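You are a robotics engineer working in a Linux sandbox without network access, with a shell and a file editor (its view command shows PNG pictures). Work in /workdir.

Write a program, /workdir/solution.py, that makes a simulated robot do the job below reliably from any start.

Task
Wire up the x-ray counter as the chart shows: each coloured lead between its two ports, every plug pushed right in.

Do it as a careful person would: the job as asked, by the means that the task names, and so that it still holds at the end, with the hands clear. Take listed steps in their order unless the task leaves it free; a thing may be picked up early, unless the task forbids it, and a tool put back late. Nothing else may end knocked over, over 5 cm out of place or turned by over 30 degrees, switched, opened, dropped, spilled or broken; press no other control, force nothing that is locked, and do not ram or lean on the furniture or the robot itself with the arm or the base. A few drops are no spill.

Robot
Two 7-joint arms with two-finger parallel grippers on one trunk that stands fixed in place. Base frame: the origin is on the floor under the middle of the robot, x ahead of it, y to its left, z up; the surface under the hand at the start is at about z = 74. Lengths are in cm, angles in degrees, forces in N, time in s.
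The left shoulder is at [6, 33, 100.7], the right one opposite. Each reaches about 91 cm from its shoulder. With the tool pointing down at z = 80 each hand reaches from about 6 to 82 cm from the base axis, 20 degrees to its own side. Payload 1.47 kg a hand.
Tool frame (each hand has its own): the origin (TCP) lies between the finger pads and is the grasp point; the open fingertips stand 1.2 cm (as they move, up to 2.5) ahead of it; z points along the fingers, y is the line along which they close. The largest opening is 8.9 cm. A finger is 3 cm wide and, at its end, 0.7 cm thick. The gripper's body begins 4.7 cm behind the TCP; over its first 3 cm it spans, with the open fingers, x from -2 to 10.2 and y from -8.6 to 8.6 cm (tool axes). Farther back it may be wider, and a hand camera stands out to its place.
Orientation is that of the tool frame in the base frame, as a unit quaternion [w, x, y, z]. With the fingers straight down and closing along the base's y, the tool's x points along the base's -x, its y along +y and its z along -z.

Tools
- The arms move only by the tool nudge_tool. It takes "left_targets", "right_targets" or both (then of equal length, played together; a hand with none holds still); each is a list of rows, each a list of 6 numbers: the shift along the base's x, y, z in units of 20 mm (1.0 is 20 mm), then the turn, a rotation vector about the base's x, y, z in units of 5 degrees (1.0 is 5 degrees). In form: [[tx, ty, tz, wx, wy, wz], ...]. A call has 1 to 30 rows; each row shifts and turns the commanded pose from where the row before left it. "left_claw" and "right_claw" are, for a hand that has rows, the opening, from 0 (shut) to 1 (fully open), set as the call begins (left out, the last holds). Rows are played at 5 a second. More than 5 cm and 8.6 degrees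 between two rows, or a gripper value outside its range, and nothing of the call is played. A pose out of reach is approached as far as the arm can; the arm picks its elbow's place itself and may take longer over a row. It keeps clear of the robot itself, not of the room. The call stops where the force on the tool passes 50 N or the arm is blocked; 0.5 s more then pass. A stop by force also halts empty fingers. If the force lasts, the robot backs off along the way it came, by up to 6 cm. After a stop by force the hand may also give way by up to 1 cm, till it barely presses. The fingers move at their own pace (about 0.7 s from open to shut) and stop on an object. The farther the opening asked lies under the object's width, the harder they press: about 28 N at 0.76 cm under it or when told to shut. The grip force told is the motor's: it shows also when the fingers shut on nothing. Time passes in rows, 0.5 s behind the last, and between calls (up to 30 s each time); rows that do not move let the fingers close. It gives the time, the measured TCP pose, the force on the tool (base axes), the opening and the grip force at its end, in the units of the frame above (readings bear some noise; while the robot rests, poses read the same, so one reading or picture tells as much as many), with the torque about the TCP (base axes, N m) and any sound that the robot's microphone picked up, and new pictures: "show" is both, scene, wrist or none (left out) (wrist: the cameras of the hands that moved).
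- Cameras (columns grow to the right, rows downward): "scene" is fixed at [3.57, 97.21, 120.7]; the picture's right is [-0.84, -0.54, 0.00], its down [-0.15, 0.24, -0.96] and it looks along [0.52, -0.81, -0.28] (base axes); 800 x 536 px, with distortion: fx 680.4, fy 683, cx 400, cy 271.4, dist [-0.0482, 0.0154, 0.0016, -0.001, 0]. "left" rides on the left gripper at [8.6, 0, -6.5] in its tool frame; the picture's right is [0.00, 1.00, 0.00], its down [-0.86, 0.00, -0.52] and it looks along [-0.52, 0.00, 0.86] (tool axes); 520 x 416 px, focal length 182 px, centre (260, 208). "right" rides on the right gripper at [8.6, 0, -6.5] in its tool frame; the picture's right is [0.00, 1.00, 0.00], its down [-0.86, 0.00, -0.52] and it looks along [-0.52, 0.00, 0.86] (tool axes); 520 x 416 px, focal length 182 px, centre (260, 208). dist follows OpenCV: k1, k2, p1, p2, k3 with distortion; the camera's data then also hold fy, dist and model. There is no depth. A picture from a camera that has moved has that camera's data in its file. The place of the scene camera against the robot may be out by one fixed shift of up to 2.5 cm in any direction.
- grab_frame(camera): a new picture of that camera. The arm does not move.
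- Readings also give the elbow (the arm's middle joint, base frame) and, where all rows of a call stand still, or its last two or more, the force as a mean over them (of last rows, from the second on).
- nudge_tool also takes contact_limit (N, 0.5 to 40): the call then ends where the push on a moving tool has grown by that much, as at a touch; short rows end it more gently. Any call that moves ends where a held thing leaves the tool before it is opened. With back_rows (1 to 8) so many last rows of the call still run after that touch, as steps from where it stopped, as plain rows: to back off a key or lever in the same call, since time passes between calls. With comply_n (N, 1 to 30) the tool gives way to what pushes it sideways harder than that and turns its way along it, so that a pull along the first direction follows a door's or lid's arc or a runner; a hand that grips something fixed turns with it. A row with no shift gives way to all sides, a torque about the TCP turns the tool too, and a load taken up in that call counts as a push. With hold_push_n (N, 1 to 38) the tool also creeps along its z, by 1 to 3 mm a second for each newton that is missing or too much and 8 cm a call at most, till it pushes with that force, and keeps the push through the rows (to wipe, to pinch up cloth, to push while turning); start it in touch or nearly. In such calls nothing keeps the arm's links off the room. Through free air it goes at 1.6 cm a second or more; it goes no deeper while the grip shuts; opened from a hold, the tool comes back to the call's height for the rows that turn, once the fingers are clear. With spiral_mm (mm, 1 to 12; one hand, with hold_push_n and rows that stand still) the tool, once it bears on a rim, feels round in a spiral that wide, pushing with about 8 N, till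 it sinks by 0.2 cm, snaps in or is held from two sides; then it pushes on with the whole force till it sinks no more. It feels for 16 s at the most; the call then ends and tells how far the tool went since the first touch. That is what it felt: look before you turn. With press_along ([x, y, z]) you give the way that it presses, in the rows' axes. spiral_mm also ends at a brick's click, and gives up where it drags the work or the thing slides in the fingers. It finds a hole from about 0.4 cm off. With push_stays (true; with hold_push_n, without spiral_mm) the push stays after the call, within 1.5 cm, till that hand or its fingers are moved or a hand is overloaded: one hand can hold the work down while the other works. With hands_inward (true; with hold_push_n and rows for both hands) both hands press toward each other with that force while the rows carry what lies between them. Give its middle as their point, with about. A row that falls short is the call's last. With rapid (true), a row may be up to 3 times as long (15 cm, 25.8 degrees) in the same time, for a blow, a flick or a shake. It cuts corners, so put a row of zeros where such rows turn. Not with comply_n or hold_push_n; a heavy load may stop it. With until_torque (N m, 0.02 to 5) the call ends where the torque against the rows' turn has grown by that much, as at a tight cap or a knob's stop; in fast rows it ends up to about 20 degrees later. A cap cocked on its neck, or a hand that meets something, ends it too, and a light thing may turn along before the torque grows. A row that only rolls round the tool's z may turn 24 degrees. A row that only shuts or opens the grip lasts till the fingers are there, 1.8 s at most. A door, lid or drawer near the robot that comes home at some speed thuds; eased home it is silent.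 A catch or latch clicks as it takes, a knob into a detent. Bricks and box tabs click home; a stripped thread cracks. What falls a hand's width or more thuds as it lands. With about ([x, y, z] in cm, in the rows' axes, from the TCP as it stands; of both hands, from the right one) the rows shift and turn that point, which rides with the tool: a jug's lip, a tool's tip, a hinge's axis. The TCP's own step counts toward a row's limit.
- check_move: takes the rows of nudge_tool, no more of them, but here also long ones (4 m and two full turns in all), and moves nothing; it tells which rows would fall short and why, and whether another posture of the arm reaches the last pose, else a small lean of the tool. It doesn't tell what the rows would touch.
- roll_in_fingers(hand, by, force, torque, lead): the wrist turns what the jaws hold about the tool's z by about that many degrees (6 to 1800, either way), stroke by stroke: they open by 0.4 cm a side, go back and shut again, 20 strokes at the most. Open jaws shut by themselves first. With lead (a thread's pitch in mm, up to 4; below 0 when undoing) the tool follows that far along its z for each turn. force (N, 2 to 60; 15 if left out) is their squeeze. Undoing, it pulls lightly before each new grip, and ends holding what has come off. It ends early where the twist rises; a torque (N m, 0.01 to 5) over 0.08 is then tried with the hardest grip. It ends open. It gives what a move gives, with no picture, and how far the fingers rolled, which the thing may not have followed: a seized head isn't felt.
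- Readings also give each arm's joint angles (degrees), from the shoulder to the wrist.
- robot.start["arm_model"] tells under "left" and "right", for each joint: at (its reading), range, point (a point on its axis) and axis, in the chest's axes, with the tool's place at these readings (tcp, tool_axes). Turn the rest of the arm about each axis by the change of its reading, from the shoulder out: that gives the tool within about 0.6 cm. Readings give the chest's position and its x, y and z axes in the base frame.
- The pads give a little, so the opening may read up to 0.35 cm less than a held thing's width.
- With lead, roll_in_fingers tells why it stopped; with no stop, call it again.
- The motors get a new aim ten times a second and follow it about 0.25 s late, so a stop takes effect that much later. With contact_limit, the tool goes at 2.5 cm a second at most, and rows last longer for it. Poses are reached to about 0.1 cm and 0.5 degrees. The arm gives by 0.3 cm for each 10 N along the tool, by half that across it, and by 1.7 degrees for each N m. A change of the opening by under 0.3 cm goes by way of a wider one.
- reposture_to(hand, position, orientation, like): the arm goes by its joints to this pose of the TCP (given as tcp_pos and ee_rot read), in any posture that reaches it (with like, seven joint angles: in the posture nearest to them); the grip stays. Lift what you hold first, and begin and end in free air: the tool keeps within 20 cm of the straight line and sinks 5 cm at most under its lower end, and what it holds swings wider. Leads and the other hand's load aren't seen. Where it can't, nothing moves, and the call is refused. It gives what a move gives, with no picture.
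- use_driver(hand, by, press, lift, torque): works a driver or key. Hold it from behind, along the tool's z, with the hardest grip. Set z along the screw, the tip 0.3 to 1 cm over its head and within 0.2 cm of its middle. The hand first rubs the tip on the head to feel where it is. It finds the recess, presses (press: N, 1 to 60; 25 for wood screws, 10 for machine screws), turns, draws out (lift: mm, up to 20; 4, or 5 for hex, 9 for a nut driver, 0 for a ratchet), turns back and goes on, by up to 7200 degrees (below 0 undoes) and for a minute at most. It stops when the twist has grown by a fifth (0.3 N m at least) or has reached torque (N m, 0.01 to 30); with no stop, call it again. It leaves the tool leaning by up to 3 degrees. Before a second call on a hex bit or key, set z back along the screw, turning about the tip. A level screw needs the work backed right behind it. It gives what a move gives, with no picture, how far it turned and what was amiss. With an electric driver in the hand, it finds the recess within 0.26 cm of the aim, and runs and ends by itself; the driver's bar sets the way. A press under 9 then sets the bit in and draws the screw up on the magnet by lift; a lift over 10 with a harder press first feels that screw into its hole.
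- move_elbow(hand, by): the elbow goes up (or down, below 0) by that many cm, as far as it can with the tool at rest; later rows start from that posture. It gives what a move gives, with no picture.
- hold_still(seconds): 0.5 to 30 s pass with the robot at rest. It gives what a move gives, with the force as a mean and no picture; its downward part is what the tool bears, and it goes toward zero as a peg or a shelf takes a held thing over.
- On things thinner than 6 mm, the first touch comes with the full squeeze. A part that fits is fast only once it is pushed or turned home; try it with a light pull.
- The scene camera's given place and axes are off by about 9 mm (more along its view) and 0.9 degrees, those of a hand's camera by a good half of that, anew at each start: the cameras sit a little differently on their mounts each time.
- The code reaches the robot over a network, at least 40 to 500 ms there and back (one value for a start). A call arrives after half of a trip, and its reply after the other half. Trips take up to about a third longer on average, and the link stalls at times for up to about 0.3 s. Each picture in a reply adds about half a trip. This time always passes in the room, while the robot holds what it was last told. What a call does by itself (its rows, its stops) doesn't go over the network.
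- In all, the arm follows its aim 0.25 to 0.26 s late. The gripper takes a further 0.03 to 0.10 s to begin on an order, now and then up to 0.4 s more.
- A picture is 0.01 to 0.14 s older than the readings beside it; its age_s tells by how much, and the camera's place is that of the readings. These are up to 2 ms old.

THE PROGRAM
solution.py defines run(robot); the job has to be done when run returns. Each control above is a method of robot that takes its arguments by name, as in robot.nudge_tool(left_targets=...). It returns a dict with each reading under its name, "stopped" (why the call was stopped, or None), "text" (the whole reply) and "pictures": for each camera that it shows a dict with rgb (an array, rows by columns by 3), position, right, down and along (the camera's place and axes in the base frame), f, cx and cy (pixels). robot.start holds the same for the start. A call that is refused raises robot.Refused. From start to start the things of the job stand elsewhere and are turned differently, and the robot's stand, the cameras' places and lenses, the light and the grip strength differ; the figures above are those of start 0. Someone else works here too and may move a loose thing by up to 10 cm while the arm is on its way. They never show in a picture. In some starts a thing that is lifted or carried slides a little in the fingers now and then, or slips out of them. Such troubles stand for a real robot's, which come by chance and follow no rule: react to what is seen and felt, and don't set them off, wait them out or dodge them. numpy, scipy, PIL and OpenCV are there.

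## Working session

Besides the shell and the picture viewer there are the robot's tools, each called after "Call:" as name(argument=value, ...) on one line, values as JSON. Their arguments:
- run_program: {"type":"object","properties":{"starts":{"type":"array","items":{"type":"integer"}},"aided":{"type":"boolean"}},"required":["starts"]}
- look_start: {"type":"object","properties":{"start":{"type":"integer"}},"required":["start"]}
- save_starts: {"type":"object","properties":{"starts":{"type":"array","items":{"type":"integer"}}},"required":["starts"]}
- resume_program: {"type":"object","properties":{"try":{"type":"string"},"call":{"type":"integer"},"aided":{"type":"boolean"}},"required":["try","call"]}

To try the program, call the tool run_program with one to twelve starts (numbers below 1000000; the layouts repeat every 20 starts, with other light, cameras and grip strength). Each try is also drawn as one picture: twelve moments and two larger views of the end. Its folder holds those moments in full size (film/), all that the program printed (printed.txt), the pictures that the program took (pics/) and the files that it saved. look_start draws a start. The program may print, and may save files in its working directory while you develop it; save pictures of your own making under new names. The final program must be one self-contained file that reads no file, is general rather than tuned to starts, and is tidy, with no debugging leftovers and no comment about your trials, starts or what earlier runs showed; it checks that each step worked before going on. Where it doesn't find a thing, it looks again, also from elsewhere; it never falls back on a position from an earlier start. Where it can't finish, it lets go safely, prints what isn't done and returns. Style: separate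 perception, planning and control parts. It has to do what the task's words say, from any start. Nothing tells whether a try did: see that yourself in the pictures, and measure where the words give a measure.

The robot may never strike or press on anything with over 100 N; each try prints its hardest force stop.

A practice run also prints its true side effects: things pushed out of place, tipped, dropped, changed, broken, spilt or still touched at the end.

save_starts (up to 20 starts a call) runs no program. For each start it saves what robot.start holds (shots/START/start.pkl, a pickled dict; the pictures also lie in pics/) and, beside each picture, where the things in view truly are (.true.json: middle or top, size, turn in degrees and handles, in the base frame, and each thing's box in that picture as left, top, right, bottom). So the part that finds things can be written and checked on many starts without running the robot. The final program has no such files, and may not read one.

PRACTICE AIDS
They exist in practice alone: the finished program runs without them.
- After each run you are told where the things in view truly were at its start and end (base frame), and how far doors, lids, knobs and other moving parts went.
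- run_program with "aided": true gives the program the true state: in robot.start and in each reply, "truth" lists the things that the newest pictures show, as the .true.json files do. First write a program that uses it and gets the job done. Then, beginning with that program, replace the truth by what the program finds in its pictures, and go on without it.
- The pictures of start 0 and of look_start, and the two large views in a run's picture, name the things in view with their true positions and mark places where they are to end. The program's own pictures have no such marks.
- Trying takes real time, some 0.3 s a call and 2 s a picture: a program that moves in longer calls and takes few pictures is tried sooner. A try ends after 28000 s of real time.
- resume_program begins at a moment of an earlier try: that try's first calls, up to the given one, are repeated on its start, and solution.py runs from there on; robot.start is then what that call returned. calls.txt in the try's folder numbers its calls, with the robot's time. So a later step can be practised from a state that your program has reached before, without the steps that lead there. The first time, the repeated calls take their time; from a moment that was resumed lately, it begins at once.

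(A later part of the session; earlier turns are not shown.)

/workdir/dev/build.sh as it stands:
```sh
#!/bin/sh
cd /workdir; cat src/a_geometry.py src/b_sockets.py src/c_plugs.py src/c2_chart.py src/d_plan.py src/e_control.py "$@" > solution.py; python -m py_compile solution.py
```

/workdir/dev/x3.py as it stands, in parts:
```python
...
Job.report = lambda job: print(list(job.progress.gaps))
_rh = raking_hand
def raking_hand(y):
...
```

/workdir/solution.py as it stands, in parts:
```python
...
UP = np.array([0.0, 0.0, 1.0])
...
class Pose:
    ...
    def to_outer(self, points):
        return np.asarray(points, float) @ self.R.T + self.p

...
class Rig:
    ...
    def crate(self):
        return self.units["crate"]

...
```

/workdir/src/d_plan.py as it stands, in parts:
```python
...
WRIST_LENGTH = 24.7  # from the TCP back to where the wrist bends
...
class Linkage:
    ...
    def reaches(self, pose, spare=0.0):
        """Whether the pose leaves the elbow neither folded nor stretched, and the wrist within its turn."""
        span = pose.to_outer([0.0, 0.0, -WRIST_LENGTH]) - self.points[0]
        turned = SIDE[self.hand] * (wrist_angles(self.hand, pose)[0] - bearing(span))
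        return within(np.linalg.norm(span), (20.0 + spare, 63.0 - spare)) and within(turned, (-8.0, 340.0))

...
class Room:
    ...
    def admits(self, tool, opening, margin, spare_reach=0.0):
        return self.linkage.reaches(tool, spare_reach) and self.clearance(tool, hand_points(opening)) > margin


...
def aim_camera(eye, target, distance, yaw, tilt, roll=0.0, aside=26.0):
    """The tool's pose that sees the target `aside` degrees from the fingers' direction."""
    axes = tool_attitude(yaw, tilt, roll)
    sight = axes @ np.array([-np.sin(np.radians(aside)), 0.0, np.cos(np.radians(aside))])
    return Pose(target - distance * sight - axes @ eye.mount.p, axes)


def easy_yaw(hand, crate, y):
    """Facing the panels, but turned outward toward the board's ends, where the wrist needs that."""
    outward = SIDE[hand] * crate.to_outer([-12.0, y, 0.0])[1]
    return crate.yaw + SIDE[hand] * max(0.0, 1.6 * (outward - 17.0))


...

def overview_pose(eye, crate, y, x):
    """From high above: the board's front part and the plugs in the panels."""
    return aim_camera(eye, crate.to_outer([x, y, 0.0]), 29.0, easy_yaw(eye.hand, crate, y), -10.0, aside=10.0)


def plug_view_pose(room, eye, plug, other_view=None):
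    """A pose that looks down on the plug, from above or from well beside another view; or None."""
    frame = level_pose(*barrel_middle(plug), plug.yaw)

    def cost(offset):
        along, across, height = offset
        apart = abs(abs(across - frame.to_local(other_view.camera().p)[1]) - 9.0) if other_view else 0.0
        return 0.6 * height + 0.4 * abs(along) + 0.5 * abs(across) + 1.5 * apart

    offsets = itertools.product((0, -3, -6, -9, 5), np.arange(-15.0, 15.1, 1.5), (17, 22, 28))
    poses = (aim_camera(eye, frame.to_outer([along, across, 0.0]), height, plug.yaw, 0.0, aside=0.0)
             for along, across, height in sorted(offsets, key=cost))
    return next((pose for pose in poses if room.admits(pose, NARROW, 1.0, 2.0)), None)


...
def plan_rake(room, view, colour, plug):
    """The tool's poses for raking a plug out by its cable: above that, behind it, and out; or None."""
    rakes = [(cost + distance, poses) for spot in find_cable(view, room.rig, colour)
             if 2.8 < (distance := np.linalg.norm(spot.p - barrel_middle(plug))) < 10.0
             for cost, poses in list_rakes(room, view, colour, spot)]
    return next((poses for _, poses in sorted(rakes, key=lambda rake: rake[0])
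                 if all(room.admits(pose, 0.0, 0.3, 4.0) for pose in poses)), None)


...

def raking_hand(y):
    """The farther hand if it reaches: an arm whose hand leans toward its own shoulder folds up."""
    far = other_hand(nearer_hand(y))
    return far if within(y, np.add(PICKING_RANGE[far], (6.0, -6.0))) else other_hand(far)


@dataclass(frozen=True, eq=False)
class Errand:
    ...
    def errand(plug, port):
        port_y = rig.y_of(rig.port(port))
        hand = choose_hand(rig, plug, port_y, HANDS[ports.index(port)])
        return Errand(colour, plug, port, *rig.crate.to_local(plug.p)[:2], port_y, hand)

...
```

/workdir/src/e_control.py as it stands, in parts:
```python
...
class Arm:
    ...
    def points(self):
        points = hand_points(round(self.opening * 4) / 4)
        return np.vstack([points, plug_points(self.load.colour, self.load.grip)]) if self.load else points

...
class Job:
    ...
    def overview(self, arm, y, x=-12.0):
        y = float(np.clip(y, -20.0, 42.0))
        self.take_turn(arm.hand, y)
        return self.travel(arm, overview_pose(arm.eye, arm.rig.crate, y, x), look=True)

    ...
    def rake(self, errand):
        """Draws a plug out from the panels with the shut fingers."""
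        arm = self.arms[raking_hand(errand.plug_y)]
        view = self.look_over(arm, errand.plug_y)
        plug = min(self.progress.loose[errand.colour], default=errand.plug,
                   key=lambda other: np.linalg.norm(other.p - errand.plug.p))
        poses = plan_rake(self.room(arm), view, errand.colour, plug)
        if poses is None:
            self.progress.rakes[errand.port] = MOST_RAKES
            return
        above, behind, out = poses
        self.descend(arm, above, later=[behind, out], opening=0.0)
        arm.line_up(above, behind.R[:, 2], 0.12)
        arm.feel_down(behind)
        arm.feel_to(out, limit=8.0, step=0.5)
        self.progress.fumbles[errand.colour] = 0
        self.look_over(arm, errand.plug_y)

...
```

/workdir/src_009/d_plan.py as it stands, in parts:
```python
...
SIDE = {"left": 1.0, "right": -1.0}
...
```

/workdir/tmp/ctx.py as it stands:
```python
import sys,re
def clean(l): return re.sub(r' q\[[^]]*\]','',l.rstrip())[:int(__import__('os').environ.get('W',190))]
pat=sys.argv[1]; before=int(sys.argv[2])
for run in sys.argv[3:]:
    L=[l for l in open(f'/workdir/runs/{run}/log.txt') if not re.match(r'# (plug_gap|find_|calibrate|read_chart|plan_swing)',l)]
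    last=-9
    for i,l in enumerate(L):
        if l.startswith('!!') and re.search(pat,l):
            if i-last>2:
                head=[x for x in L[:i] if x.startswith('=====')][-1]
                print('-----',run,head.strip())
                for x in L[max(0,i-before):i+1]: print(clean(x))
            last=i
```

```bash
cd /workdir && grep -h -B2 -A1 '# unwind' runs/014_*/log.txt | cut -c1-230; for r in runs/014_*; do grep -A3 -E '^# plan_rake' $r/log.txt | head -4 | sed 's/ F\[.*ey/ ey/; s/{.*}//' | cut -c1-160; done; grep -E 'left_tcp_pos|fell' runs/014_start24/calls.txt | head -3
```

```text
===== unwind right
   69 t 229.6 r n 8 p[-12.02  -5.77  25.74] a[-71.6   0.1  40.3] F[-0.4 -0.2  0.5] w0.00 g23 ey-45 q[108, -36, -30, 149, 115, -60, -175]   
# unwind [  56.5  -20.4  -18.1  113.9   -6.    85.5 -140. ] [ 37.28 -11.85 110.29] t233.4 clock: 233.4|left_tcp_pos: [32.67, 37.15, 97.86]|left_ee_rot: [0.003, -0.434, 0.901, -0.004]|left_ft_force: [0.0, 0.1, 0.1]|left_moment: [0.
   70 t 235.6 r n 7 p[-4.6  -8.01 21.19] a[ 0.2 -9.8  0. ] F[ 0.5 -0.2 -0.5] w0.00 g22 ey-35 q[54, -10, -26, 126, 0, 71, -153]  PIC 070 
--
===== unwind right
   70 t 247.2 r n 8 p[-11.73  -6.01  26.07] a[-72.5  -0.1  39.9] F[-0.2  0.2  0.5] w0.01 g19 ey-45 q[109, -36, -32, 148, 115, -61, -175]   
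# unwind [  67.9  -28.2  -26.5  107.4  -12.2   98.  -137.5] [ 35.44 -16.7  116.38] t251.5 clock: 251.5|left_tcp_pos: [32.53, 37.01, 97.58]|left_ee_rot: [-0.001, -0.439, 0.898, 0.002]|left_ft_force: [0.2, 0.4, 0.2]|left_moment: [0.
   71 t 254.2 r n 9 p[-4.45 -8.14 21.19] a[-0.1 -9.9 -0.2] F[ 0.2  0.  -0.1] w0.01 g18 ey-36 q[68, -11, -40, 126, -3, 72, -150]  PIC 071 
--
===== unwind right
   67 t 235.8 r n 6 p[-12.06  -5.99  25.99] a[-70.2  -0.   40.1] F[ 0.  -0.4  0.6] w0.01 g23 ey-46 q[123, -44, -39, 150, 109, -70, -172]   
# unwind [  58.2  -24.8  -20.2  115.6   -8.3   87.6 -140. ] [ 36.47 -14.29 111.13] t239.8 clock: 239.8|left_tcp_pos: [32.6, 37.01, 97.82]|left_ee_rot: [0.0, -0.437, 0.9, 0.001]|left_ft_force: [-0.3, -0.5, 0.5]|left_moment: [-0.01,
   68 t 242.1 r n 7 p[-4.57 -8.22 21.03] a[ -0.1 -10.1  -0.1] F[ 0.5  0.3 -0.4] w0.01 g23 ey-35 q[57, -10, -30, 127, 0, 71, -152]  PIC 068 
--
===== unwind right
   68 t 245.0 r n 6 p[-11.88  -4.54  25.83] a[-71.9  -0.1  30. ] F[-0.4  0.1  0.8] w0.01 g22 ey-17 q[-40, -52, 48, 136, -129, -59, 58]   
# unwind [  58.8  -19.1  -19.6  100.9   -6.2   96.9 -140.7] [ 36.94 -12.89 117.23] t250.8 clock: 250.8|left_tcp_pos: [32.62, 36.75, 98.01]|left_ee_rot: [-0.002, -0.438, 0.899, 0.001]|left_ft_force: [0.1, 0.5, -0.4]|left_moment: [0
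   69 t 253.6 r n 9 p[-4.35 -7.48 21.2 ] a[  0.1 -10.1  -0.2] F[ 0.2  0.4 -0.6] w0.01 g22 ey-34 q[55, -9, -28, 125, 1, 72, -152]  PIC 069 
# plan_rake blue (-2.31,-8.19,0.70) y-77 p0.0 (-3.97,-2.88,2.51) y-68 p0.0 [112.59   0.   -40.  ] -> (-10.07,-5.36,2.51) y-68 p0.0
   64 t 216.0 l n25 p[-5.57 -3.54  4.72] a[112.5  -0.2 -40.2] ey11 q[94, 40, -38, 108, -28, 39, 19]   
   65 t 219.0 l n12 p[-3.96 -2.82  2.46] a[112.5  -0.2 -40.2] ey10 q[92, 44, -37, 108, -28, 35, 19]   
   66 t 222.8 l n16 p[-10.18  -5.34   2.57] a[112.7  -0.2 -39.9] ey10 q[98, 42, -35, 108, -27, 41, 24]   
# plan_rake blue (-2.09,-8.18,0.70) y-77 p0.0 (-3.29,-3.63,2.51) y109 p0.0 [-71.39  -0.    40.  ] -> (-10.18,-5.94,2.51) y109 p0.0
# plan_swing right [  37.   -9.  -11.  127.    3.   71. -154.] -> [  14.   -9.   11.  127.    6.   72. -158.] n1
   65 t 217.3 r n20 p[-5.12 -4.34  4.96] a[-71.7  -0.1  39.9] ey-26 q[26, 15, 24, 166, 37, -42, -98]   
   66 t 220.6 r n13 p[-3.13 -3.64  2.4 ] a[-71.1  -0.   39.8] ey-24 q[25, 24, 21, 161, 32, -47, -99]   
# plan_rake blue (-3.21,-8.32,0.70) y-77 p0.0 (-4.32,-3.48,2.66) y-68 p0.0 [112.41  -0.   -30.  ] -> (-9.72,-5.70,2.66) y-68 p0.0
   63 t 216.1 l n24 p[-5.64 -4.13  5.14] a[112.3   0.1 -30.1] ey14 q[74, 33, -18, 106, -31, 41, 15]   
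   64 t 219.1 l n12 p[-4.37 -3.38  2.7 ] a[112.3   0.1 -30.1] ey13 q[72, 36, -19, 106, -32, 38, 15]   
   65 t 222.5 l n14 p[-9.78 -5.68  2.67] a[112.3   0.1 -30.1] ey13 q[79, 35, -19, 108, -31, 41, 20]   
# plan_rake blue (-1.86,-8.15,0.70) y-78 p0.0 (-2.99,-3.62,2.51) y108 p0.0 [-72.12  -0.    40.  ] -> (-10.20,-5.94,2.51) y108 p0.0
# plan_swing right [  49.   -9.  -22.  126.    1.   72. -153.] -> [   9.   -9.   16.  126.    7.   72. -158.] n2
   65 t 232.7 r n20 p[-4.91 -4.14  4.84] a[-72.2   0.1  39.8] ey-26 q[28, 15, 23, 165, 39, -42, -98]   
   66 t 236.1 r n13 p[-2.83 -3.73  2.61] a[-72.2   0.1  39.8] ey-24 q[27, 23, 20, 160, 34, -46, -98]   
# plan_rake blue (-2.05,-8.04,0.70) y-75 p0.0 (-3.35,-3.61,2.51) y110 p0.0 [-70.26  -0.    40.  ] -> (-10.14,-6.05,2.51) y110 p0.0
# plan_swing right [  39.   -9.  -13.  126.    2.   71. -155.] -> [  22.   -9.    3.  126.    5.   71. -157.] n1
   63 t 222.8 r n20 p[-5.14 -4.17  4.74] a[-70.6  -0.1  40. ] ey-26 q[25, 16, 25, 166, 35, -44, -98]   
   64 t 225.9 r n12 p[-3.3  -3.63  2.53] a[-70.   -0.1  39.9] ey-25 q[24, 23, 22, 162, 31, -47, -99]   
# plan_rake blue (-4.02,-7.47,0.70) y-79 p0.0 (-4.75,-2.95,2.66) y108 p0.0 [-71.55   0.    30.  ] -> (-9.88,-4.64,2.66) y108 p0.0
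# plan_swing right [  42.   -8.  -15.  126.    3.   71. -154.] -> [  82.  -13.  -53.  126.   -5.   71. -147.] n2
   64 t 233.5 r n16 p[-6.02 -3.34  5.16] a[-71.5   0.   30.1] ey-31 q[-22, 3, 50, 151, -110, 7, 27]   
   65 t 236.7 r n12 p[-4.97 -2.96  2.73] a[-71.5   0.   30.1] ey-33 q[-22, 13, 50, 148, -117, 14, 30]   
# plan_rake blue (-4.06,-8.43,0.70) y-79 p0.0 (-4.85,-3.80,2.66) y-73 p0.0 [107.17  -0.   -30.  ] -> (-9.91,-5.36,2.66) y-73 p0.0
   64 t 210.6 l n21 p[-6.22 -4.26  5.24] a[106.7   0.5 -29.8] ey10 q[86, 42, -30, 98, -15, 40, 2]   
   65 t 213.6 l n12 p[-4.78 -3.66  2.65] a[107.    0.  -29.8] ey10 q[84, 44, -30, 98, -15, 36, 2]   
   66 t 216.7 l n13 p[-9.85 -5.56  2.68] a[107.5  -0.1 -29.9] ey9 q[89, 43, -30, 99, -16, 39, 7]   
```

```bash
cd /workdir && W=200 python tmp/ctx.py 'fell short' 4 014_start24 | head -30; grep -m3 -B1 'fell' runs/014_start24/log.txt | cut -c1-260
```

```text
----- 014_start24 ===== rake blue
   60 t 197.7 r n 6 p[-4.55 -8.5  20.98] a[-4.5 -9.9 -0.3] F[-0.4 -0.1  0.5] w0.00 g23 ey-30  PIC 060
===== rake blue
   61 t 203.9 r n 9 p[-12.   -25.21  36.05] a[-52.2   0.1   0.1] F[-0.5 -0.5  0.2] w2.45 g0 ey-38
   62 t 208.1 l n17 p[-5.07 -5.41 21.2 ] a[ 2.9 -9.3  0.1] F[-0.2 -0.3  0.1] w2.47 g0 ey13  PIC 062 ['left hand out of reach, approached as far as the arm can: row 14 (row 14: the arm is stretched; sh
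!! travel HITCH the left hand fell short of its goal
----- 014_start24 ===== rake blue
   65 t 216.7 r n 6 p[-11.99 -24.94  36.03] a[-51.7  -0.3   0.3] F[-0.2 -0.1  0.3] w2.45 g0 ey-38
   66 t 218.6 l n 8 p[-4.59 -4.75 21.34] a[ 0.3 -9.4  0. ] F[-0.3  0.2 -0.1] w2.47 g0 ey13  PIC 066 ['left hand out of reach, approached as far as the arm can: row 5 (row 5: the arm is stretched; shor
===== rake blue
   67 t 231.3 l n 4 p[-4.7  -4.88 21.27] a[ 0.3 -9.4  0. ] F[-0.6  0.8 -0.1] w2.47 g0 ey13  PIC 067 ['left hand out of reach, approached as far as the arm can: row 1 (row 1: the arm is stretched; shor
!! travel HITCH the left hand fell short of its goal
----- 014_start24 ===== rake blue
   70 t 245.0 r n 6 p[-12.03 -24.94  36.07] a[-51.8  -0.   -0.3] F[-0.2 -0.1  0.5] w2.45 g0 ey-38
   71 t 247.8 l n 8 p[-4.65 -4.77 21.15] a[-0.1 -9.8 -0.1] F[-0.2  0.2  0.2] w2.47 g0 ey13  PIC 071
===== rake blue
   72 t 256.4 l n 4 p[-4.69 -4.8  21.16] a[-0.1 -9.8 -0.1] F[-0.4  0.6 -0.4] w2.47 g0 ey13  PIC 072 ['left hand out of reach, approached as far as the arm can: row 1 (row 1: the arm is stretched; shor
!! travel HITCH the left hand fell short of its goal
   62 t 208.1 l n17 p[-5.07 -5.41 21.2 ] a[ 2.9 -9.3  0.1] F[-0.2 -0.3  0.1] w2.47 g0 ey13 q[42, 60, 16, 27, -7, 100, -126]  PIC 062 ['left hand out of reach, approached as far as the arm can: row 14 (row 14: the arm is stretched; short by 3.3 cm and 3.0 degre
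!! travel HITCH the left hand fell short of its goal
!! rake HITCH the left hand fell short of its goal
--
   67 t 231.3 l n 4 p[-4.7  -4.88 21.27] a[ 0.3 -9.4  0. ] F[-0.6  0.8 -0.1] w2.47 g0 ey13 q[42, 62, 20, 23, -10, 102, -129]  PIC 067 ['left hand out of reach, approached as far as the arm can: row 1 (row 1: the arm is stretched; short by 3.7 cm and 1.0 degree
!! travel HITCH the left hand fell short of its goal
```

```bash
cd /workdir && python - <<'E'
p='src/d_plan.py'; s=open(p).read()
a=s.index('def raking_hand('); b=s.index('@dataclass(frozen=True, eq=False)')
s=s[:a]+'''def raking_hand(linkages, crate, plug):
    """The one whose arm is least folded or stretched when the hand leans away from the panels there."""
    wrist = plug.p + WRIST_LENGTH * (UP - 0.5 * crate.axis)
    return min(linkages, key=lambda linkage: abs(np.linalg.norm(wrist - linkage.points[0]) - 45.0)).hand


'''+s[b:]
s=s.replace("room.admits(pose, 0.0, 0.3, 4.0)","room.admits(pose, 0.0, 0.3)")
a=s.index('def overview_pose('); b=s.index('def plug_view_pose(')
s=s[:a]+'''def overview_pose(linkage, eye, crate, y, x):
    """From high above, or as near to that as the arm reaches: the board's front and the plugs in the panels."""
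    ys = y + SIDE[eye.hand] * np.arange(0.0, 40.0, 2.0)
    poses = [aim_camera(eye, crate.to_outer([x, y, 0.0]), 29.0, easy_yaw(eye.hand, crate, y), -10.0, aside=10.0)
             for y in ys]
    return next((pose for pose in poses if linkage.reaches(pose, -3.0)), poses[0])


'''+s[b:]
open(p,'w').write(s)
p='src/e_control.py'; s=open(p).read()
s=s.replace("overview_pose(arm.eye, arm.rig.crate, y, x)","overview_pose(arm.linkage, arm.eye, arm.rig.crate, y, x)")
s=s.replace("        arm = self.arms[raking_hand(errand.plug_y)]\n","        arm = self.arms[raking_hand([arm.linkage for arm in self.arms.values()], self.arm.rig.crate, errand.plug)]\n")
open(p,'w').write(s)
p='dev/x3.py'; s=open(p).read()
s=s[:s.index('_rh = raking_hand')]
open(p,'w').write(s)
E
dev/build.sh dev/tail.py; cp solution.py tmp/sol015.py; (python tmp/fake.py 4 | tail -3 &  CHAOS=1 python tmp/fake.py 6 | tail -12; wait)
```

```text
  sim 497 cpu 66 swings 2 near 20
   l min [ -47  -24  -26   85  -71   16 -163   20  122   24   -5] max [ 54  33  45 161  12  79 -38  39 130  56  -1] at 461
   r min [ -28  -47  -45   97  -39   15 -162   23  121   18   -5] max [ 70  39  47 173  18  76 -19  44 130  52  -1] at 370
== 6 [43.9 -7.  74.8] 0.0
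Done: all four leads are right in their ports.
  sim 496 cpu 68 swings 2 near 20
   l min [ -22  -58  -55  113  -69    3 -166   23  120   16   -5] max [ 80  16  18 176   9  81 -21  49 130  46   0] at 73
   r min [ -17  -48  -19  107  -41   14 -156   20  123   18   -5] max [ 60  31  46 173  18  74 -15  42 130  48  -1] at 370
```

Call:
run_program(starts=[100,101,102,103,104,105,106,107,108,109,110,111], aided=false)

```text
start 100: the program ran to its end; ended at 719 s after 260 calls; force stops 0; side effects: none; picture: runs/015_start100/film.png
truly, at the start (base frame, cm): red lead middle [39.4, 8.3, 75.1]; red plug middle [38.8, 29.6, 75.5], turned 2.0 degrees; red plug middle [39.9, -13.0, 75.5], turned 2.0 degrees; green lead middle [32.1, 1.1, 75.1]; green plug middle [31.4, 30.9, 75.5], turned 3.0 degrees; green plug middle [32.9, -28.7, 75.5], turned 2.0 degrees; blue lead middle [43.4, -4.6, 75.1]; blue plug middle [42.9, 13.6, 75.5], turned 2.0 degrees; blue plug middle [43.8, -22.9, 75.5], turned 2.0 degrees; yellow lead middle [35.9, -1.8, 75.1]; yellow plug middle [35.5, 16.5, 75.5], turned -179.0 degrees; yellow plug middle [36.4, -20.1, 75.5], turned 2.0 degrees; point detector middle [55.8, 22.7, 80.1], turned -89.0 degrees; module crate middle [56.0, -7.3, 82.8], turned -89.0 degrees; counter board middle [46.3, 1.4, 75.4], turned -89.0 degrees
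truly, at the end (base frame, cm): red lead middle [37.5, 13.0, 77.8]; red plug middle [48.6, 20.2, 79.8], turned 90.0 degrees; red plug middle [48.8, 5.2, 79.8], turned -88.0 degrees; green lead middle [36.4, 9.3, 76.8]; green plug middle [47.5, 24.7, 79.8], turned -94.0 degrees; green plug middle [48.2, -9.7, 79.8], turned -159.0 degrees; blue lead middle [39.2, -6.8, 77.4]; blue plug middle [48.0, -1.2, 79.8], turned -88.0 degrees; blue plug middle [48.3, -13.9, 79.8], turned 98.0 degrees; yellow lead middle [39.2, -11.0, 77.7]; yellow plug middle [48.1, -5.4, 79.8], turned -87.0 degrees; yellow plug middle [48.4, -18.2, 79.8], turned 97.0 degrees; point detector middle [56.1, 22.7, 80.1], turned -88.0 degrees; module crate middle [56.1, -7.3, 82.8], turned -89.0 degrees; counter board middle [46.4, 1.4, 75.4], turned -89.0 degrees
Trying again: the blue plug has slid in the fingers.
Trying again: the blue plug has slid in the fingers.
Done: all four leads are right in their ports.
sim 718.5 real 1548 grip 27.6

start 101: the program ran to its end; ended at 665 s after 221 calls; force stops 0; side effects: none; picture: runs/015_start101/film.png
truly, at the start (base frame, cm): red lead middle [38.8, 8.4, 75.1]; red plug middle [38.7, 29.7, 75.5], turned 1.0 degrees; red plug middle [39.0, -12.9, 75.5], turned 1.0 degrees; green lead middle [31.5, 1.3, 75.1]; green plug middle [31.3, 31.1, 75.5], turned 2.0 degrees; green plug middle [31.7, -28.4, 75.5], turned 1.0 degrees; blue lead middle [42.6, -4.6, 75.1]; blue plug middle [42.5, 13.7, 75.5], turned 1.0 degrees; blue plug middle [42.8, -22.9, 75.5], turned 1.0 degrees; yellow lead middle [35.3, -1.7, 75.1]; yellow plug middle [35.1, 16.6, 75.5], turned -180.0 degrees; yellow plug middle [35.4, -19.9, 75.5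], turned 1.0 degrees; point detector middle [55.6, 22.5, 80.1], turned -90.0 degrees; module crate middle [55.2, -7.5, 82.8], turned -90.0 degrees; counter board middle [45.7, 1.4, 75.4], turned -90.0 degrees
truly, at the end (base frame, cm): red lead middle [37.0, 13.1, 77.7]; red plug middle [48.3, 20.1, 79.8], turned -89.0 degrees; red plug middle [48.3, 5.2, 79.8], turned -90.0 degrees; green lead middle [35.7, 9.3, 76.8]; green plug middle [47.2, 24.7, 79.8], turned -83.0 degrees; green plug middle [47.3, -9.7, 79.8], turned 103.0 degrees; blue lead middle [38.5, -6.5, 77.3]; blue plug middle [47.3, -1.2, 79.8], turned -90.0 degrees; blue plug middle [47.4, -13.9, 79.8], turned 97.0 degrees; yellow lead middle [38.3, -11.1, 77.7]; yellow plug middle [47.3, -5.4, 79.8], turned -89.0 degrees; yellow plug middle [47.4, -18.2, 79.8], turned 97.0 degrees; point detector middle [55.8, 22.5, 80.1], turned -89.0 degrees; module crate middle [55.3, -7.5, 82.8], turned -90.0 degrees; counter board middle [45.8, 1.4, 75.4], turned -90.0 degrees; wiring chart middle [77.4, 37.6, 87.3], turned -93.0 degrees
Trying again: the fingers met something beside the yellow plug.
Done: all four leads are right in their ports.
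sim 664.9 real 1343 grip 20.9

start 102: the program ran to its end; ended at 648 s after 219 calls; force stops 0; side effects: none; picture: runs/015_start102/film.png
truly, at the start (base frame, cm): red lead middle [34.7, 9.0, 75.1]; red plug middle [34.7, 30.3, 75.5], turned 0.0 degrees; red plug middle [34.7, -12.3, 75.5], turned 0.0 degrees; green lead middle [27.3, 2.0, 75.1]; green plug middle [27.3, 31.8, 75.5], turned 1.0 degrees; green plug middle [27.3, -27.8, 75.5], turned 0.0 degrees; blue lead middle [38.4, -4.0, 75.1]; blue plug middle [38.4, 14.3, 75.5], turned 0.0 degrees; blue plug middle [38.4, -22.3, 75.5], turned 0.0 degrees; yellow lead middle [31.0, -1.0, 75.1]; yellow plug middle [31.0, 17.3, 75.5], turned 180.0 degrees; yellow plug middle [31.0, -19.3, 75.5], turned 0.0 degrees; module crate middle [50.9, -7.0, 82.8], turned -90.0 degrees; point detector middle [51.5, 23.0, 80.1], turned -90.0 degrees; counter board middle [41.5, 2.0, 75.4], turned -90.0 degrees
truly, at the end (base frame, cm): red lead middle [32.9, 14.2, 77.7]; red plug middle [44.1, 20.7, 79.8], turned -90.0 degrees; red plug middle [44.1, 5.8, 79.8], turned -90.0 degrees; green lead middle [31.8, 10.4, 76.8]; green plug middle [43.1, 25.3, 79.8], turned -76.0 degrees; green plug middle [43.1, -9.1, 79.8], turned 135.0 degrees; blue lead middle [34.2, -5.8, 77.3]; blue plug middle [43.1, -0.6, 79.8], turned -89.0 degrees; blue plug middle [43.1, -13.3, 79.8], turned 98.0 degrees; yellow lead middle [34.0, -10.5, 77.6]; yellow plug middle [43.1, -4.8, 79.8], turned -89.0 degrees; yellow plug middle [43.1, -17.7, 79.8], turned 137.0 degrees; point detector middle [51.6, 23.0, 80.1], turned -90.0 degrees; module crate middle [51.0, -7.0, 82.8], turned -90.0 degrees;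 counter board middle [41.6, 2.0, 75.4], turned -90.0 degrees
Done: all four leads are right in their ports.
sim 648.0 real 1303 grip 27.9

start 103: the program ran to its end; ended at 671 s after 237 calls; force stops 0; side effects: none; picture: runs/015_start103/film.png
truly, at the start (base frame, cm): red lead middle [39.7, 9.0, 75.1]; red plug middle [39.7, 30.3, 75.5], turned 0.0 degrees; red plug middle [39.7, -12.3, 75.5], turned 0.0 degrees; green lead middle [32.3, 2.0, 75.1]; green plug middle [32.3, 31.8, 75.5], turned 1.0 degrees; green plug middle [32.3, -27.8, 75.5], turned 0.0 degrees; blue lead middle [43.4, -4.0, 75.1]; blue plug middle [43.4, 14.3, 75.5], turned 0.0 degrees; blue plug middle [43.4, -22.3, 75.5], turned 0.0 degrees; yellow lead middle [36.0, -1.0, 75.1]; yellow plug middle [36.0, 17.3, 75.5], turned 180.0 degrees; yellow plug middle [36.0, -19.3, 75.5], turned 0.0 degrees; module crate middle [55.9, -7.0, 82.8], turned -90.0 degrees; point detector middle [56.5, 23.0, 80.1], turned -90.0 degrees; counter board middle [46.5, 2.0, 75.4], turned -90.0 degrees
truly, at the end (base frame, cm): red lead middle [37.8, 14.0, 77.6]; red plug middle [49.0, 20.7, 79.8], turned -90.0 degrees; red plug middle [49.1, 5.7, 79.8], turned -90.0 degrees; green lead middle [36.8, 10.1, 76.8]; green plug middle [48.1, 25.3, 79.8], turned -96.0 degrees; green plug middle [48.1, -9.1, 79.8], turned 97.0 degrees; blue lead middle [39.3, -6.1, 77.3]; blue plug middle [48.1, -0.6, 79.8], turned -90.0 degrees; blue plug middle [48.1, -13.4, 79.8], turned 96.0 degrees; yellow lead middle [39.1, -10.3, 77.6]; yellow plug middle [48.1, -4.8, 79.8], turned -89.0 degrees; yellow plug middle [48.1, -17.7, 79.8], turned 98.0 degrees; point detector middle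 [56.6, 23.0, 80.1], turned -90.0 degrees; module crate middle [56.0, -7.0, 82.8], turned -90.0 degrees; counter board middle [46.6, 2.0, 75.4], turned -90.0 degrees; wiring chart middle [78.2, 34.5, 87.3], turned -92.0 degrees
Trying again: the fingers met something beside the blue plug.
Trying again: the blue plug has slid in the fingers.
Done: all four leads are right in their ports.
sim 671.4 real 1432 grip 27.6

start 104: the program ran to its end; ended at 628 s after 219 calls; force stops 0; side effects: none; picture: runs/015_start104/film.png
truly, at the start (base frame, cm): red lead middle [44.7, 4.0, 75.1]; red plug middle [44.7, 25.3, 75.5], turned 0.0 degrees; red plug middle [44.7, -17.3, 75.5], turned 0.0 degrees; green lead middle [37.3, -3.0, 75.1]; green plug middle [37.3, 26.8, 75.5], turned 1.0 degrees; green plug middle [37.3, -32.8, 75.5], turned 0.0 degrees; blue lead middle [48.4, -9.0, 75.1]; blue plug middle [48.4, 9.3, 75.5], turned 0.0 degrees; blue plug middle [48.4, -27.3, 75.5], turned 0.0 degrees; yellow lead middle [41.0, -6.0, 75.1]; yellow plug middle [41.0, 12.3, 75.5], turned 180.0 degrees; yellow plug middle [41.0, -24.3, 75.5], turned 0.0 degrees; point detector middle [61.5, 18.0, 80.1], turned -90.0 degrees
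truly, at the end (base frame, cm): red lead middle [42.9, 8.7, 77.8]; red plug middle [54.2, 15.6, 79.8], turned -90.0 degrees; red plug middle [54.1, 0.8, 79.8], turned -90.0 degrees; green lead middle [41.8, 5.3, 76.9]; green plug middle [53.2, 20.2, 79.8], turned -92.0 degrees; green plug middle [53.1, -14.1, 79.8], turned 108.0 degrees; blue lead middle [44.1, -11.2, 77.3]; blue plug middle [53.1, -5.6, 79.8], turned -90.0 degrees; blue plug middle [53.1, -18.4, 79.8], turned 94.0 degrees; yellow lead middle [44.0, -15.4, 77.7]; yellow plug middle [53.1, -9.8, 79.8], turned -89.0 degrees; yellow plug middle [53.1, -22.7, 79.8], turned 102.0 degrees; point detector middle [61.7, 18.0, 80.1], turned -90.0 degrees; module crate middle [61.0, -12.0, 82.8], turned -90.0 degrees; counter board middle [51.6, -3.0, 75.4], turned -90.0 degrees
Done: all four leads are right in their ports.
sim 628.3 real 1313 grip 27.9

start 105: the program ran to its end; ended at 711 s after 235 calls; force stops 0; side effects: none; picture: runs/015_start105/film.png
truly, at the start (base frame, cm): red lead middle [39.7, 14.0, 75.1]; red plug middle [39.7, 35.3, 75.5], turned 0.0 degrees; red plug middle [39.7, -7.3, 75.5], turned 0.0 degrees; green lead middle [32.3, 7.0, 75.1]; green plug middle [32.3, 36.8, 75.5], turned 1.0 degrees; green plug middle [32.3, -22.8, 75.5], turned 0.0 degrees; blue lead middle [43.4, 1.0, 75.1]; blue plug middle [43.4, 19.3, 75.5], turned 0.0 degrees; blue plug middle [43.4, -17.3, 75.5], turned 0.0 degrees; yellow lead middle [36.0, 4.0, 75.1]; yellow plug middle [36.0, 22.3, 75.5], turned 180.0 degrees; yellow plug middle [36.0, -14.3, 75.5], turned 0.0 degrees; module crate middle [55.9, -2.0, 82.8], turned -90.0 degrees; point detector middle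 [56.5, 28.0, 80.1], turned -90.0 degrees; counter board middle [46.5, 7.0, 75.4], turned -90.0 degrees
truly, at the end (base frame, cm): red lead middle [38.1, 19.5, 77.4]; red plug middle [49.3, 25.7, 79.8], turned -90.0 degrees; red plug middle [49.1, 10.8, 79.8], turned -92.0 degrees; green lead middle [36.8, 15.4, 76.8]; green plug middle [48.2, 30.3, 79.8], turned -88.0 degrees; green plug middle [48.1, -4.1, 79.8], turned -108.0 degrees; blue lead middle [39.1, -1.2, 77.3]; blue plug middle [48.1, 4.4, 79.8], turned -89.0 degrees; blue plug middle [48.1, -8.3, 79.8], turned 100.0 degrees; yellow lead middle [39.1, -5.2, 77.6]; yellow plug middle [48.1, 0.2, 79.8], turned -87.0 degrees; yellow plug middle [48.1, -12.6, 79.8], turned 97.0 degrees; point detector middle [56.8, 28.0, 80.1], turned -90.0 degrees; module crate middle [56.0, -2.0, 82.8], turned -90.0 degrees; counter board middle [46.6, 7.0, 75.4], turned -90.0 degrees; wiring chart middle [78.7, 42.2, 87.3], turned -91.0 degrees
Trying again: the red plug is not where it was.
Done: all four leads are right in their ports.
sim 711.3 real 1473 grip 26.2

start 106: the program ran to its end; ended at 690 s after 227 calls; force stops 0; side effects: none; picture: runs/015_start106/film.png
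truly, at the start (base frame, cm): red lead middle [34.7, 9.0, 75.1]; red plug middle [34.7, 30.3, 75.5], turned 0.0 degrees; red plug middle [34.7, -12.3, 75.5], turned 0.0 degrees; green lead middle [27.3, 2.0, 75.1]; green plug middle [27.3, 31.8, 75.5], turned 1.0 degrees; green plug middle [27.3, -27.8, 75.5], turned 0.0 degrees; blue lead middle [38.4, -4.0, 75.1]; blue plug middle [38.4, 14.3, 75.5], turned 0.0 degrees; blue plug middle [38.4, -22.3, 75.5], turned 0.0 degrees; yellow lead middle [31.0, -1.0, 75.1]; yellow plug middle [31.0, 17.3, 75.5], turned 180.0 degrees; yellow plug middle [31.0, -19.3, 75.5], turned 0.0 degrees; point detector middle [51.5, 23.0, 80.1], turned -90.0 degrees; module crate middle [50.9, -7.0, 82.8], turned -90.0 degrees; counter board middle [41.5, 2.0, 75.4], turned -90.0 degrees
truly, at the end (base frame, cm): red lead middle [32.8, 14.0, 77.6]; red plug middle [44.1, 20.7, 79.8], turned -90.0 degrees; red plug middle [44.1, 5.8, 79.8], turned -90.0 degrees; green lead middle [31.6, 10.1, 76.8]; green plug middle [43.1, 25.3, 79.8], turned -87.0 degrees; green plug middle [43.1, -9.1, 79.8], turned -97.0 degrees; blue lead middle [34.3, -5.8, 77.3]; blue plug middle [43.1, -0.6, 79.8], turned -90.0 degrees; blue plug middle [43.1, -13.3, 79.8], turned 99.0 degrees; yellow lead middle [34.1, -10.3, 77.6]; yellow plug middle [43.1, -4.8, 79.8], turned -90.0 degrees; yellow plug middle [43.1, -17.6, 79.8], turned 97.0 degrees; point detector middle [51.6, 23.0, 80.1], turned -90.0 degrees; module crate middle [51.0, -7.0, 82.8], turned -90.0 degrees; counter board middle [41.6, 2.0, 75.4], turned -90.0 degrees
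Trying again: the fingers met something beside the yellow plug.
Done: all four leads are right in their ports.
sim 689.6 real 1345 grip 28.1

start 107: the program ran to its end; ended at 670 s after 213 calls; force stops 0; side effects: none; picture: runs/015_start107/film.png
truly, at the start (base frame, cm): red lead middle [36.0, 8.2, 75.1]; red plug middle [34.9, 29.4, 75.5], turned 3.0 degrees; red plug middle [37.1, -13.1, 75.5], turned 3.0 degrees; green lead middle [29.0, 0.8, 75.1]; green plug middle [27.5, 30.5, 75.5], turned 5.0 degrees; green plug middle [30.5, -29.0, 75.5], turned 3.0 degrees; blue lead middle [40.4, -4.6, 75.1]; blue plug middle [39.4, 13.6, 75.5], turned 3.0 degrees; blue plug middle [41.3, -22.9, 75.5], turned 3.0 degrees; yellow lead middle [32.9, -2.0, 75.1]; yellow plug middle [31.9, 16.2, 75.5], turned -177.0 degrees; yellow plug middle [33.8, -20.3, 75.5], turned 3.0 degrees; point detector middle [52.1, 23.0, 80.1], turned -87.0 degrees; module crate middle [53.0, -7.0, 82.8], turned -87.0 degrees; counter board middle [43.2, 1.5, 75.4], turned -87.0 degrees
truly, at the end (base frame, cm): red lead middle [34.1, 12.9, 77.8]; red plug middle [45.0, 20.4, 79.8], turned 93.0 degrees; red plug middle [45.6, 5.4, 79.8], turned 92.0 degrees; green lead middle [32.9, 9.1, 77.0]; green plug middle [43.7, 24.9, 79.9], turned -95.0 degrees; green plug middle [45.3, -9.5, 79.8], turned -123.0 degrees; blue lead middle [36.2, -7.1, 77.3]; blue plug middle [44.9, -1.0, 79.8], turned -84.0 degrees; blue plug middle [45.5, -13.7, 79.8], turned 100.0 degrees; yellow lead middle [36.3, -11.3, 77.8]; yellow plug middle [45.1, -5.2, 79.8], turned -86.0 degrees; yellow plug middle [45.7, -18.0, 79.8], turned 96.0 degrees; point detector middle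 [52.3, 23.1, 80.1], turned -87.0 degrees; module crate middle [53.1, -7.0, 82.8], turned -87.0 degrees; counter board middle [43.2, 1.5, 75.4], turned -87.0 degrees
Done: all four leads are right in their ports.
sim 670.1 real 1299 grip 28.2

start 108: the program ran to its end; ended at 666 s after 223 calls; force stops 0; side effects: none; picture: runs/015_start108/film.png
truly, at the start (base frame, cm): red lead middle [38.7, 8.5, 75.1]; red plug middle [38.1, 29.7, 75.5], turned 2.0 degrees; red plug middle [39.4, -12.8, 75.5], turned 2.0 degrees; green lead middle [31.6, 1.2, 75.1]; green plug middle [30.7, 31.0, 75.5], turned 4.0 degrees; green plug middle [32.5, -28.5, 75.5], turned 2.0 degrees; blue lead middle [42.8, -4.4, 75.1]; blue plug middle [42.3, 13.8, 75.5], turned 2.0 degrees; blue plug middle [43.4, -22.7, 75.5], turned 2.0 degrees; yellow lead middle [35.4, -1.7, 75.1]; yellow plug middle [34.8, 16.6, 75.5], turned -179.0 degrees; yellow plug middle [35.9, -19.9, 75.5], turned 2.0 degrees; point detector middle [55.1, 22.9, 80.1], turned -88.0 degrees; module crate middle [55.4, -7.1, 82.8], turned -88.0 degrees; counter board middle [45.8, 1.7, 75.4], turned -88.0 degrees
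truly, at the end (base frame, cm): red lead middle [36.7, 13.2, 77.7]; red plug middle [47.7, 20.5, 79.8], turned -89.0 degrees; red plug middle [48.3, 5.5, 79.8], turned -88.0 degrees; green lead middle [35.8, 9.8, 76.9]; green plug middle [46.7, 25.0, 79.8], turned -87.0 degrees; green plug middle [47.7, -9.4, 79.8], turned -93.0 degrees; blue lead middle [38.8, -6.3, 77.3]; blue plug middle [47.4, -0.9, 79.8], turned -91.0 degrees; blue plug middle [47.8, -13.6, 79.7], turned 110.0 degrees; yellow lead middle [38.7, -10.9, 77.5]; yellow plug middle [47.5, -5.1, 79.8], turned -59.0 degrees; yellow plug middle [47.9, -17.9, 79.8], turned 98.0 degrees; point detector middle [55.2, 23.0, 80.1], turned -88.0 degrees; module crate middle [55.5, -7.0, 82.8], turned -88.0 degrees; counter board middle [45.8, 1.7, 75.4], turned -88.0 degrees; wiring chart middle [77.4, 38.7, 87.3], turned -88.0 degrees
Trying again: the red plug is not where it was.
Done: all four leads are right in their ports.
sim 666.4 real 1365 grip 23.8

start 109: the program ran to its end; ended at 770 s after 290 calls; force stops 0; side effects: none; picture: runs/015_start109/film.png
truly, at the start (base frame, cm): red lead middle [44.0, 18.2, 75.1]; red plug middle [43.7, 39.5, 75.5], turned 1.0 degrees; red plug middle [44.3, -3.1, 75.5], turned 1.0 degrees; green lead middle [36.7, 11.1, 75.1]; green plug middle [36.3, 40.9, 75.5], turned 3.0 degrees; green plug middle [37.1, -18.7, 75.5], turned 1.0 degrees; blue lead middle [47.9, 5.2, 75.1]; blue plug middle [47.6, 23.5, 75.5], turned 1.0 degrees; blue plug middle [48.2, -13.0, 75.5], turned 1.0 degrees; yellow lead middle [40.5, 8.1, 75.1]; yellow plug middle [40.2, 26.4, 75.5], turned -180.0 degrees; yellow plug middle [40.7, -10.1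, 75.5], turned 1.0 degrees; module crate middle [60.4, 2.4, 82.8], turned -89.0 degrees; counter board middle [50.9, 11.3, 75.4], turned -89.0 degrees
truly, at the end (base frame, cm): red lead middle [42.4, 24.3, 77.8]; red plug middle [53.4, 30.0, 79.8], turned 91.0 degrees; red plug middle [53.4, 15.1, 79.8], turned 90.0 degrees; green lead middle [41.3, 19.8, 76.9]; green plug middle [52.3, 34.5, 79.8], turned -86.0 degrees; green plug middle [52.6, 0.2, 79.8], turned 169.0 degrees; blue lead middle [43.7, 3.3, 77.3]; blue plug middle [52.5, 8.7, 79.8], turned -88.0 degrees; blue plug middle [52.7, -4.0, 79.8], turned 99.0 degrees; yellow lead middle [43.6, -1.2, 77.6]; yellow plug middle [52.6, 4.5, 79.8], turned -87.0 degrees; yellow plug middle [52.7, -8.3, 79.8], turned 94.0 degrees; point detector middle [60.8, 32.4, 80.1], turned -89.0 degrees; module crate middle [60.5, 2.4, 82.8], turned -89.0 degrees; counter board middle [51.0, 11.3, 75.4], turned -89.0 degrees
Trying again: the red plug has slid in the fingers.
Done: all four leads are right in their ports.
sim 769.6 real 1535 grip 22.9

start 110: the program ran to its end; ended at 820 s after 300 calls; force stops 0; side effects: none; picture: runs/015_start110/film.png
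truly, at the start (base frame, cm): red lead middle [34.7, 9.0, 75.1]; red plug middle [34.7, 30.3, 75.5], turned 0.0 degrees; red plug middle [34.7, -12.3, 75.5], turned 0.0 degrees; green lead middle [27.3, 2.0, 75.1]; green plug middle [27.3, 31.8, 75.5], turned 1.0 degrees; green plug middle [27.3, -27.8, 75.5], turned 0.0 degrees; blue lead middle [38.4, -4.0, 75.1]; blue plug middle [38.4, 14.3, 75.5], turned 0.0 degrees; blue plug middle [38.4, -22.3, 75.5], turned 0.0 degrees; yellow lead middle [31.0, -1.0, 75.1]; yellow plug middle [31.0, 17.3, 75.5], turned 180.0 degrees; yellow plug middle [31.0, -19.3, 75.5], turned 0.0 degrees; module crate middle [50.9, -7.0, 82.8], turned -90.0 degrees; point detector middle [51.5, 23.0, 80.1], turned -90.0 degrees; counter board middle [41.5, 2.0, 75.4], turned -90.0 degrees
truly, at the end (base frame, cm): red lead middle [32.9, 14.0, 77.6]; red plug middle [44.1, 20.7, 79.8], turned -90.0 degrees; red plug middle [44.1, 5.8, 79.8], turned -90.0 degrees; green lead middle [31.9, 10.2, 77.0]; green plug middle [43.1, 25.3, 79.9], turned -105.0 degrees; green plug middle [43.1, -9.1, 79.8], turned 127.0 degrees; blue lead middle [34.4, -5.7, 77.3]; blue plug middle [43.1, -0.6, 79.8], turned -91.0 degrees; blue plug middle [43.1, -13.3, 79.8], turned -95.0 degrees; yellow lead middle [34.1, -10.4, 77.6]; yellow plug middle [43.1, -4.8, 79.8], turned -89.0 degrees; yellow plug middle [43.1, -17.6, 79.8], turned 107.0 degrees; point detector middle [51.6, 23.0, 80.1], turned -90.0 degrees; module crate middle [51.0, -7.0, 82.8], turned -90.0 degrees; counter board middle [41.6, 2.0, 75.4], turned -90.0 degrees
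Trying again: the blue plug has slid in the fingers.
Trying again: the blue plug has slid in the fingers.
Trying again: the fingers did not shut on the blue cable alone.
Done: all four leads are right in their ports.
sim 820.3 real 1739 grip 27.5

start 111: the program ran to its end; ended at 655 s after 212 calls; force stops 0; side effects: none; picture: runs/015_start111/film.png
truly, at the start (base frame, cm): red lead middle [44.5, 8.3, 75.1]; red plug middle [44.6, 29.6, 75.5], turned 0.0 degrees; red plug middle [44.5, -13.0, 75.5], turned 0.0 degrees; green lead middle [37.1, 1.3, 75.1]; green plug middle [37.2, 31.1, 75.5], turned 2.0 degrees; green plug middle [37.0, -28.4, 75.5], turned 0.0 degrees; blue lead middle [48.2, -4.7, 75.1]; blue plug middle [48.2, 13.6, 75.5], turned 0.0 degrees; blue plug middle [48.1, -23.0, 75.5], turned 0.0 degrees; yellow lead middle [40.8, -1.7, 75.1]; yellow plug middle [40.8, 16.6, 75.5], turned 179.0 degrees; yellow plug middle [40.8, -20.0, 75.5], turned 0.0 degrees; module crate middle [60.7, -7.7, 82.8], turned -90.0 degrees; point detector middle [61.4, 22.3, 80.1], turned -90.0 degrees; counter board middle [51.3, 1.3, 75.4], turned -90.0 degrees
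truly, at the end (base frame, cm): red lead middle [42.6, 13.0, 77.8]; red plug middle [54.0, 20.0, 79.8], turned -90.0 degrees; red plug middle [53.8, 5.0, 79.8], turned -90.0 degrees; green lead middle [41.4, 9.4, 76.8]; green plug middle [53.0, 24.6, 79.8], turned -80.0 degrees; green plug middle [52.8, -9.9, 79.8], turned 98.0 degrees; blue lead middle [43.9, -6.9, 77.3]; blue plug middle [52.9, -1.4, 79.8], turned -90.0 degrees; blue plug middle [52.8, -14.1, 79.8], turned 95.0 degrees; yellow lead middle [43.9, -11.0, 77.6]; yellow plug middle [52.9, -5.6, 79.8], turned -89.0 degrees; yellow plug middle [52.8, -18.4, 79.8], turned 93.0 degrees; point detector middle [61.5, 22.3, 80.1], turned -90.0 degrees; module crate middle [60.8, -7.7, 82.8], turned -90.0 degrees; counter board middle [51.4, 1.3, 75.4], turned -90.0 degrees
Done: all four leads are right in their ports.
sim 654.5 real 1364 grip 21.3
```

```bash
cd /workdir; ls; wc -l src/*; cat dev/build.sh; ls runs | tail -15
```

```text
__pycache__
dev
pics
runs
shots
solution.py
src
src_009
src_011
src_012
start0
tmp
   262 src/a_geometry.py
   242 src/b_sockets.py
    51 src/c2_chart.py
   260 src/c_plugs.py
   628 src/d_plan.py
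   721 src/e_control.py
  2164 total
#!/bin/sh
cd /workdir; cat src/a_geometry.py src/b_sockets.py src/c_plugs.py src/c2_chart.py src/d_plan.py src/e_control.py "$@" > solution.py; python -m py_compile solution.py
014_start30
014_start32
014_start33
015_start100
015_start101
015_start102
015_start103
015_start104
015_start105
015_start106
015_start107
015_start108
015_start109
015_start110
015_start111
```

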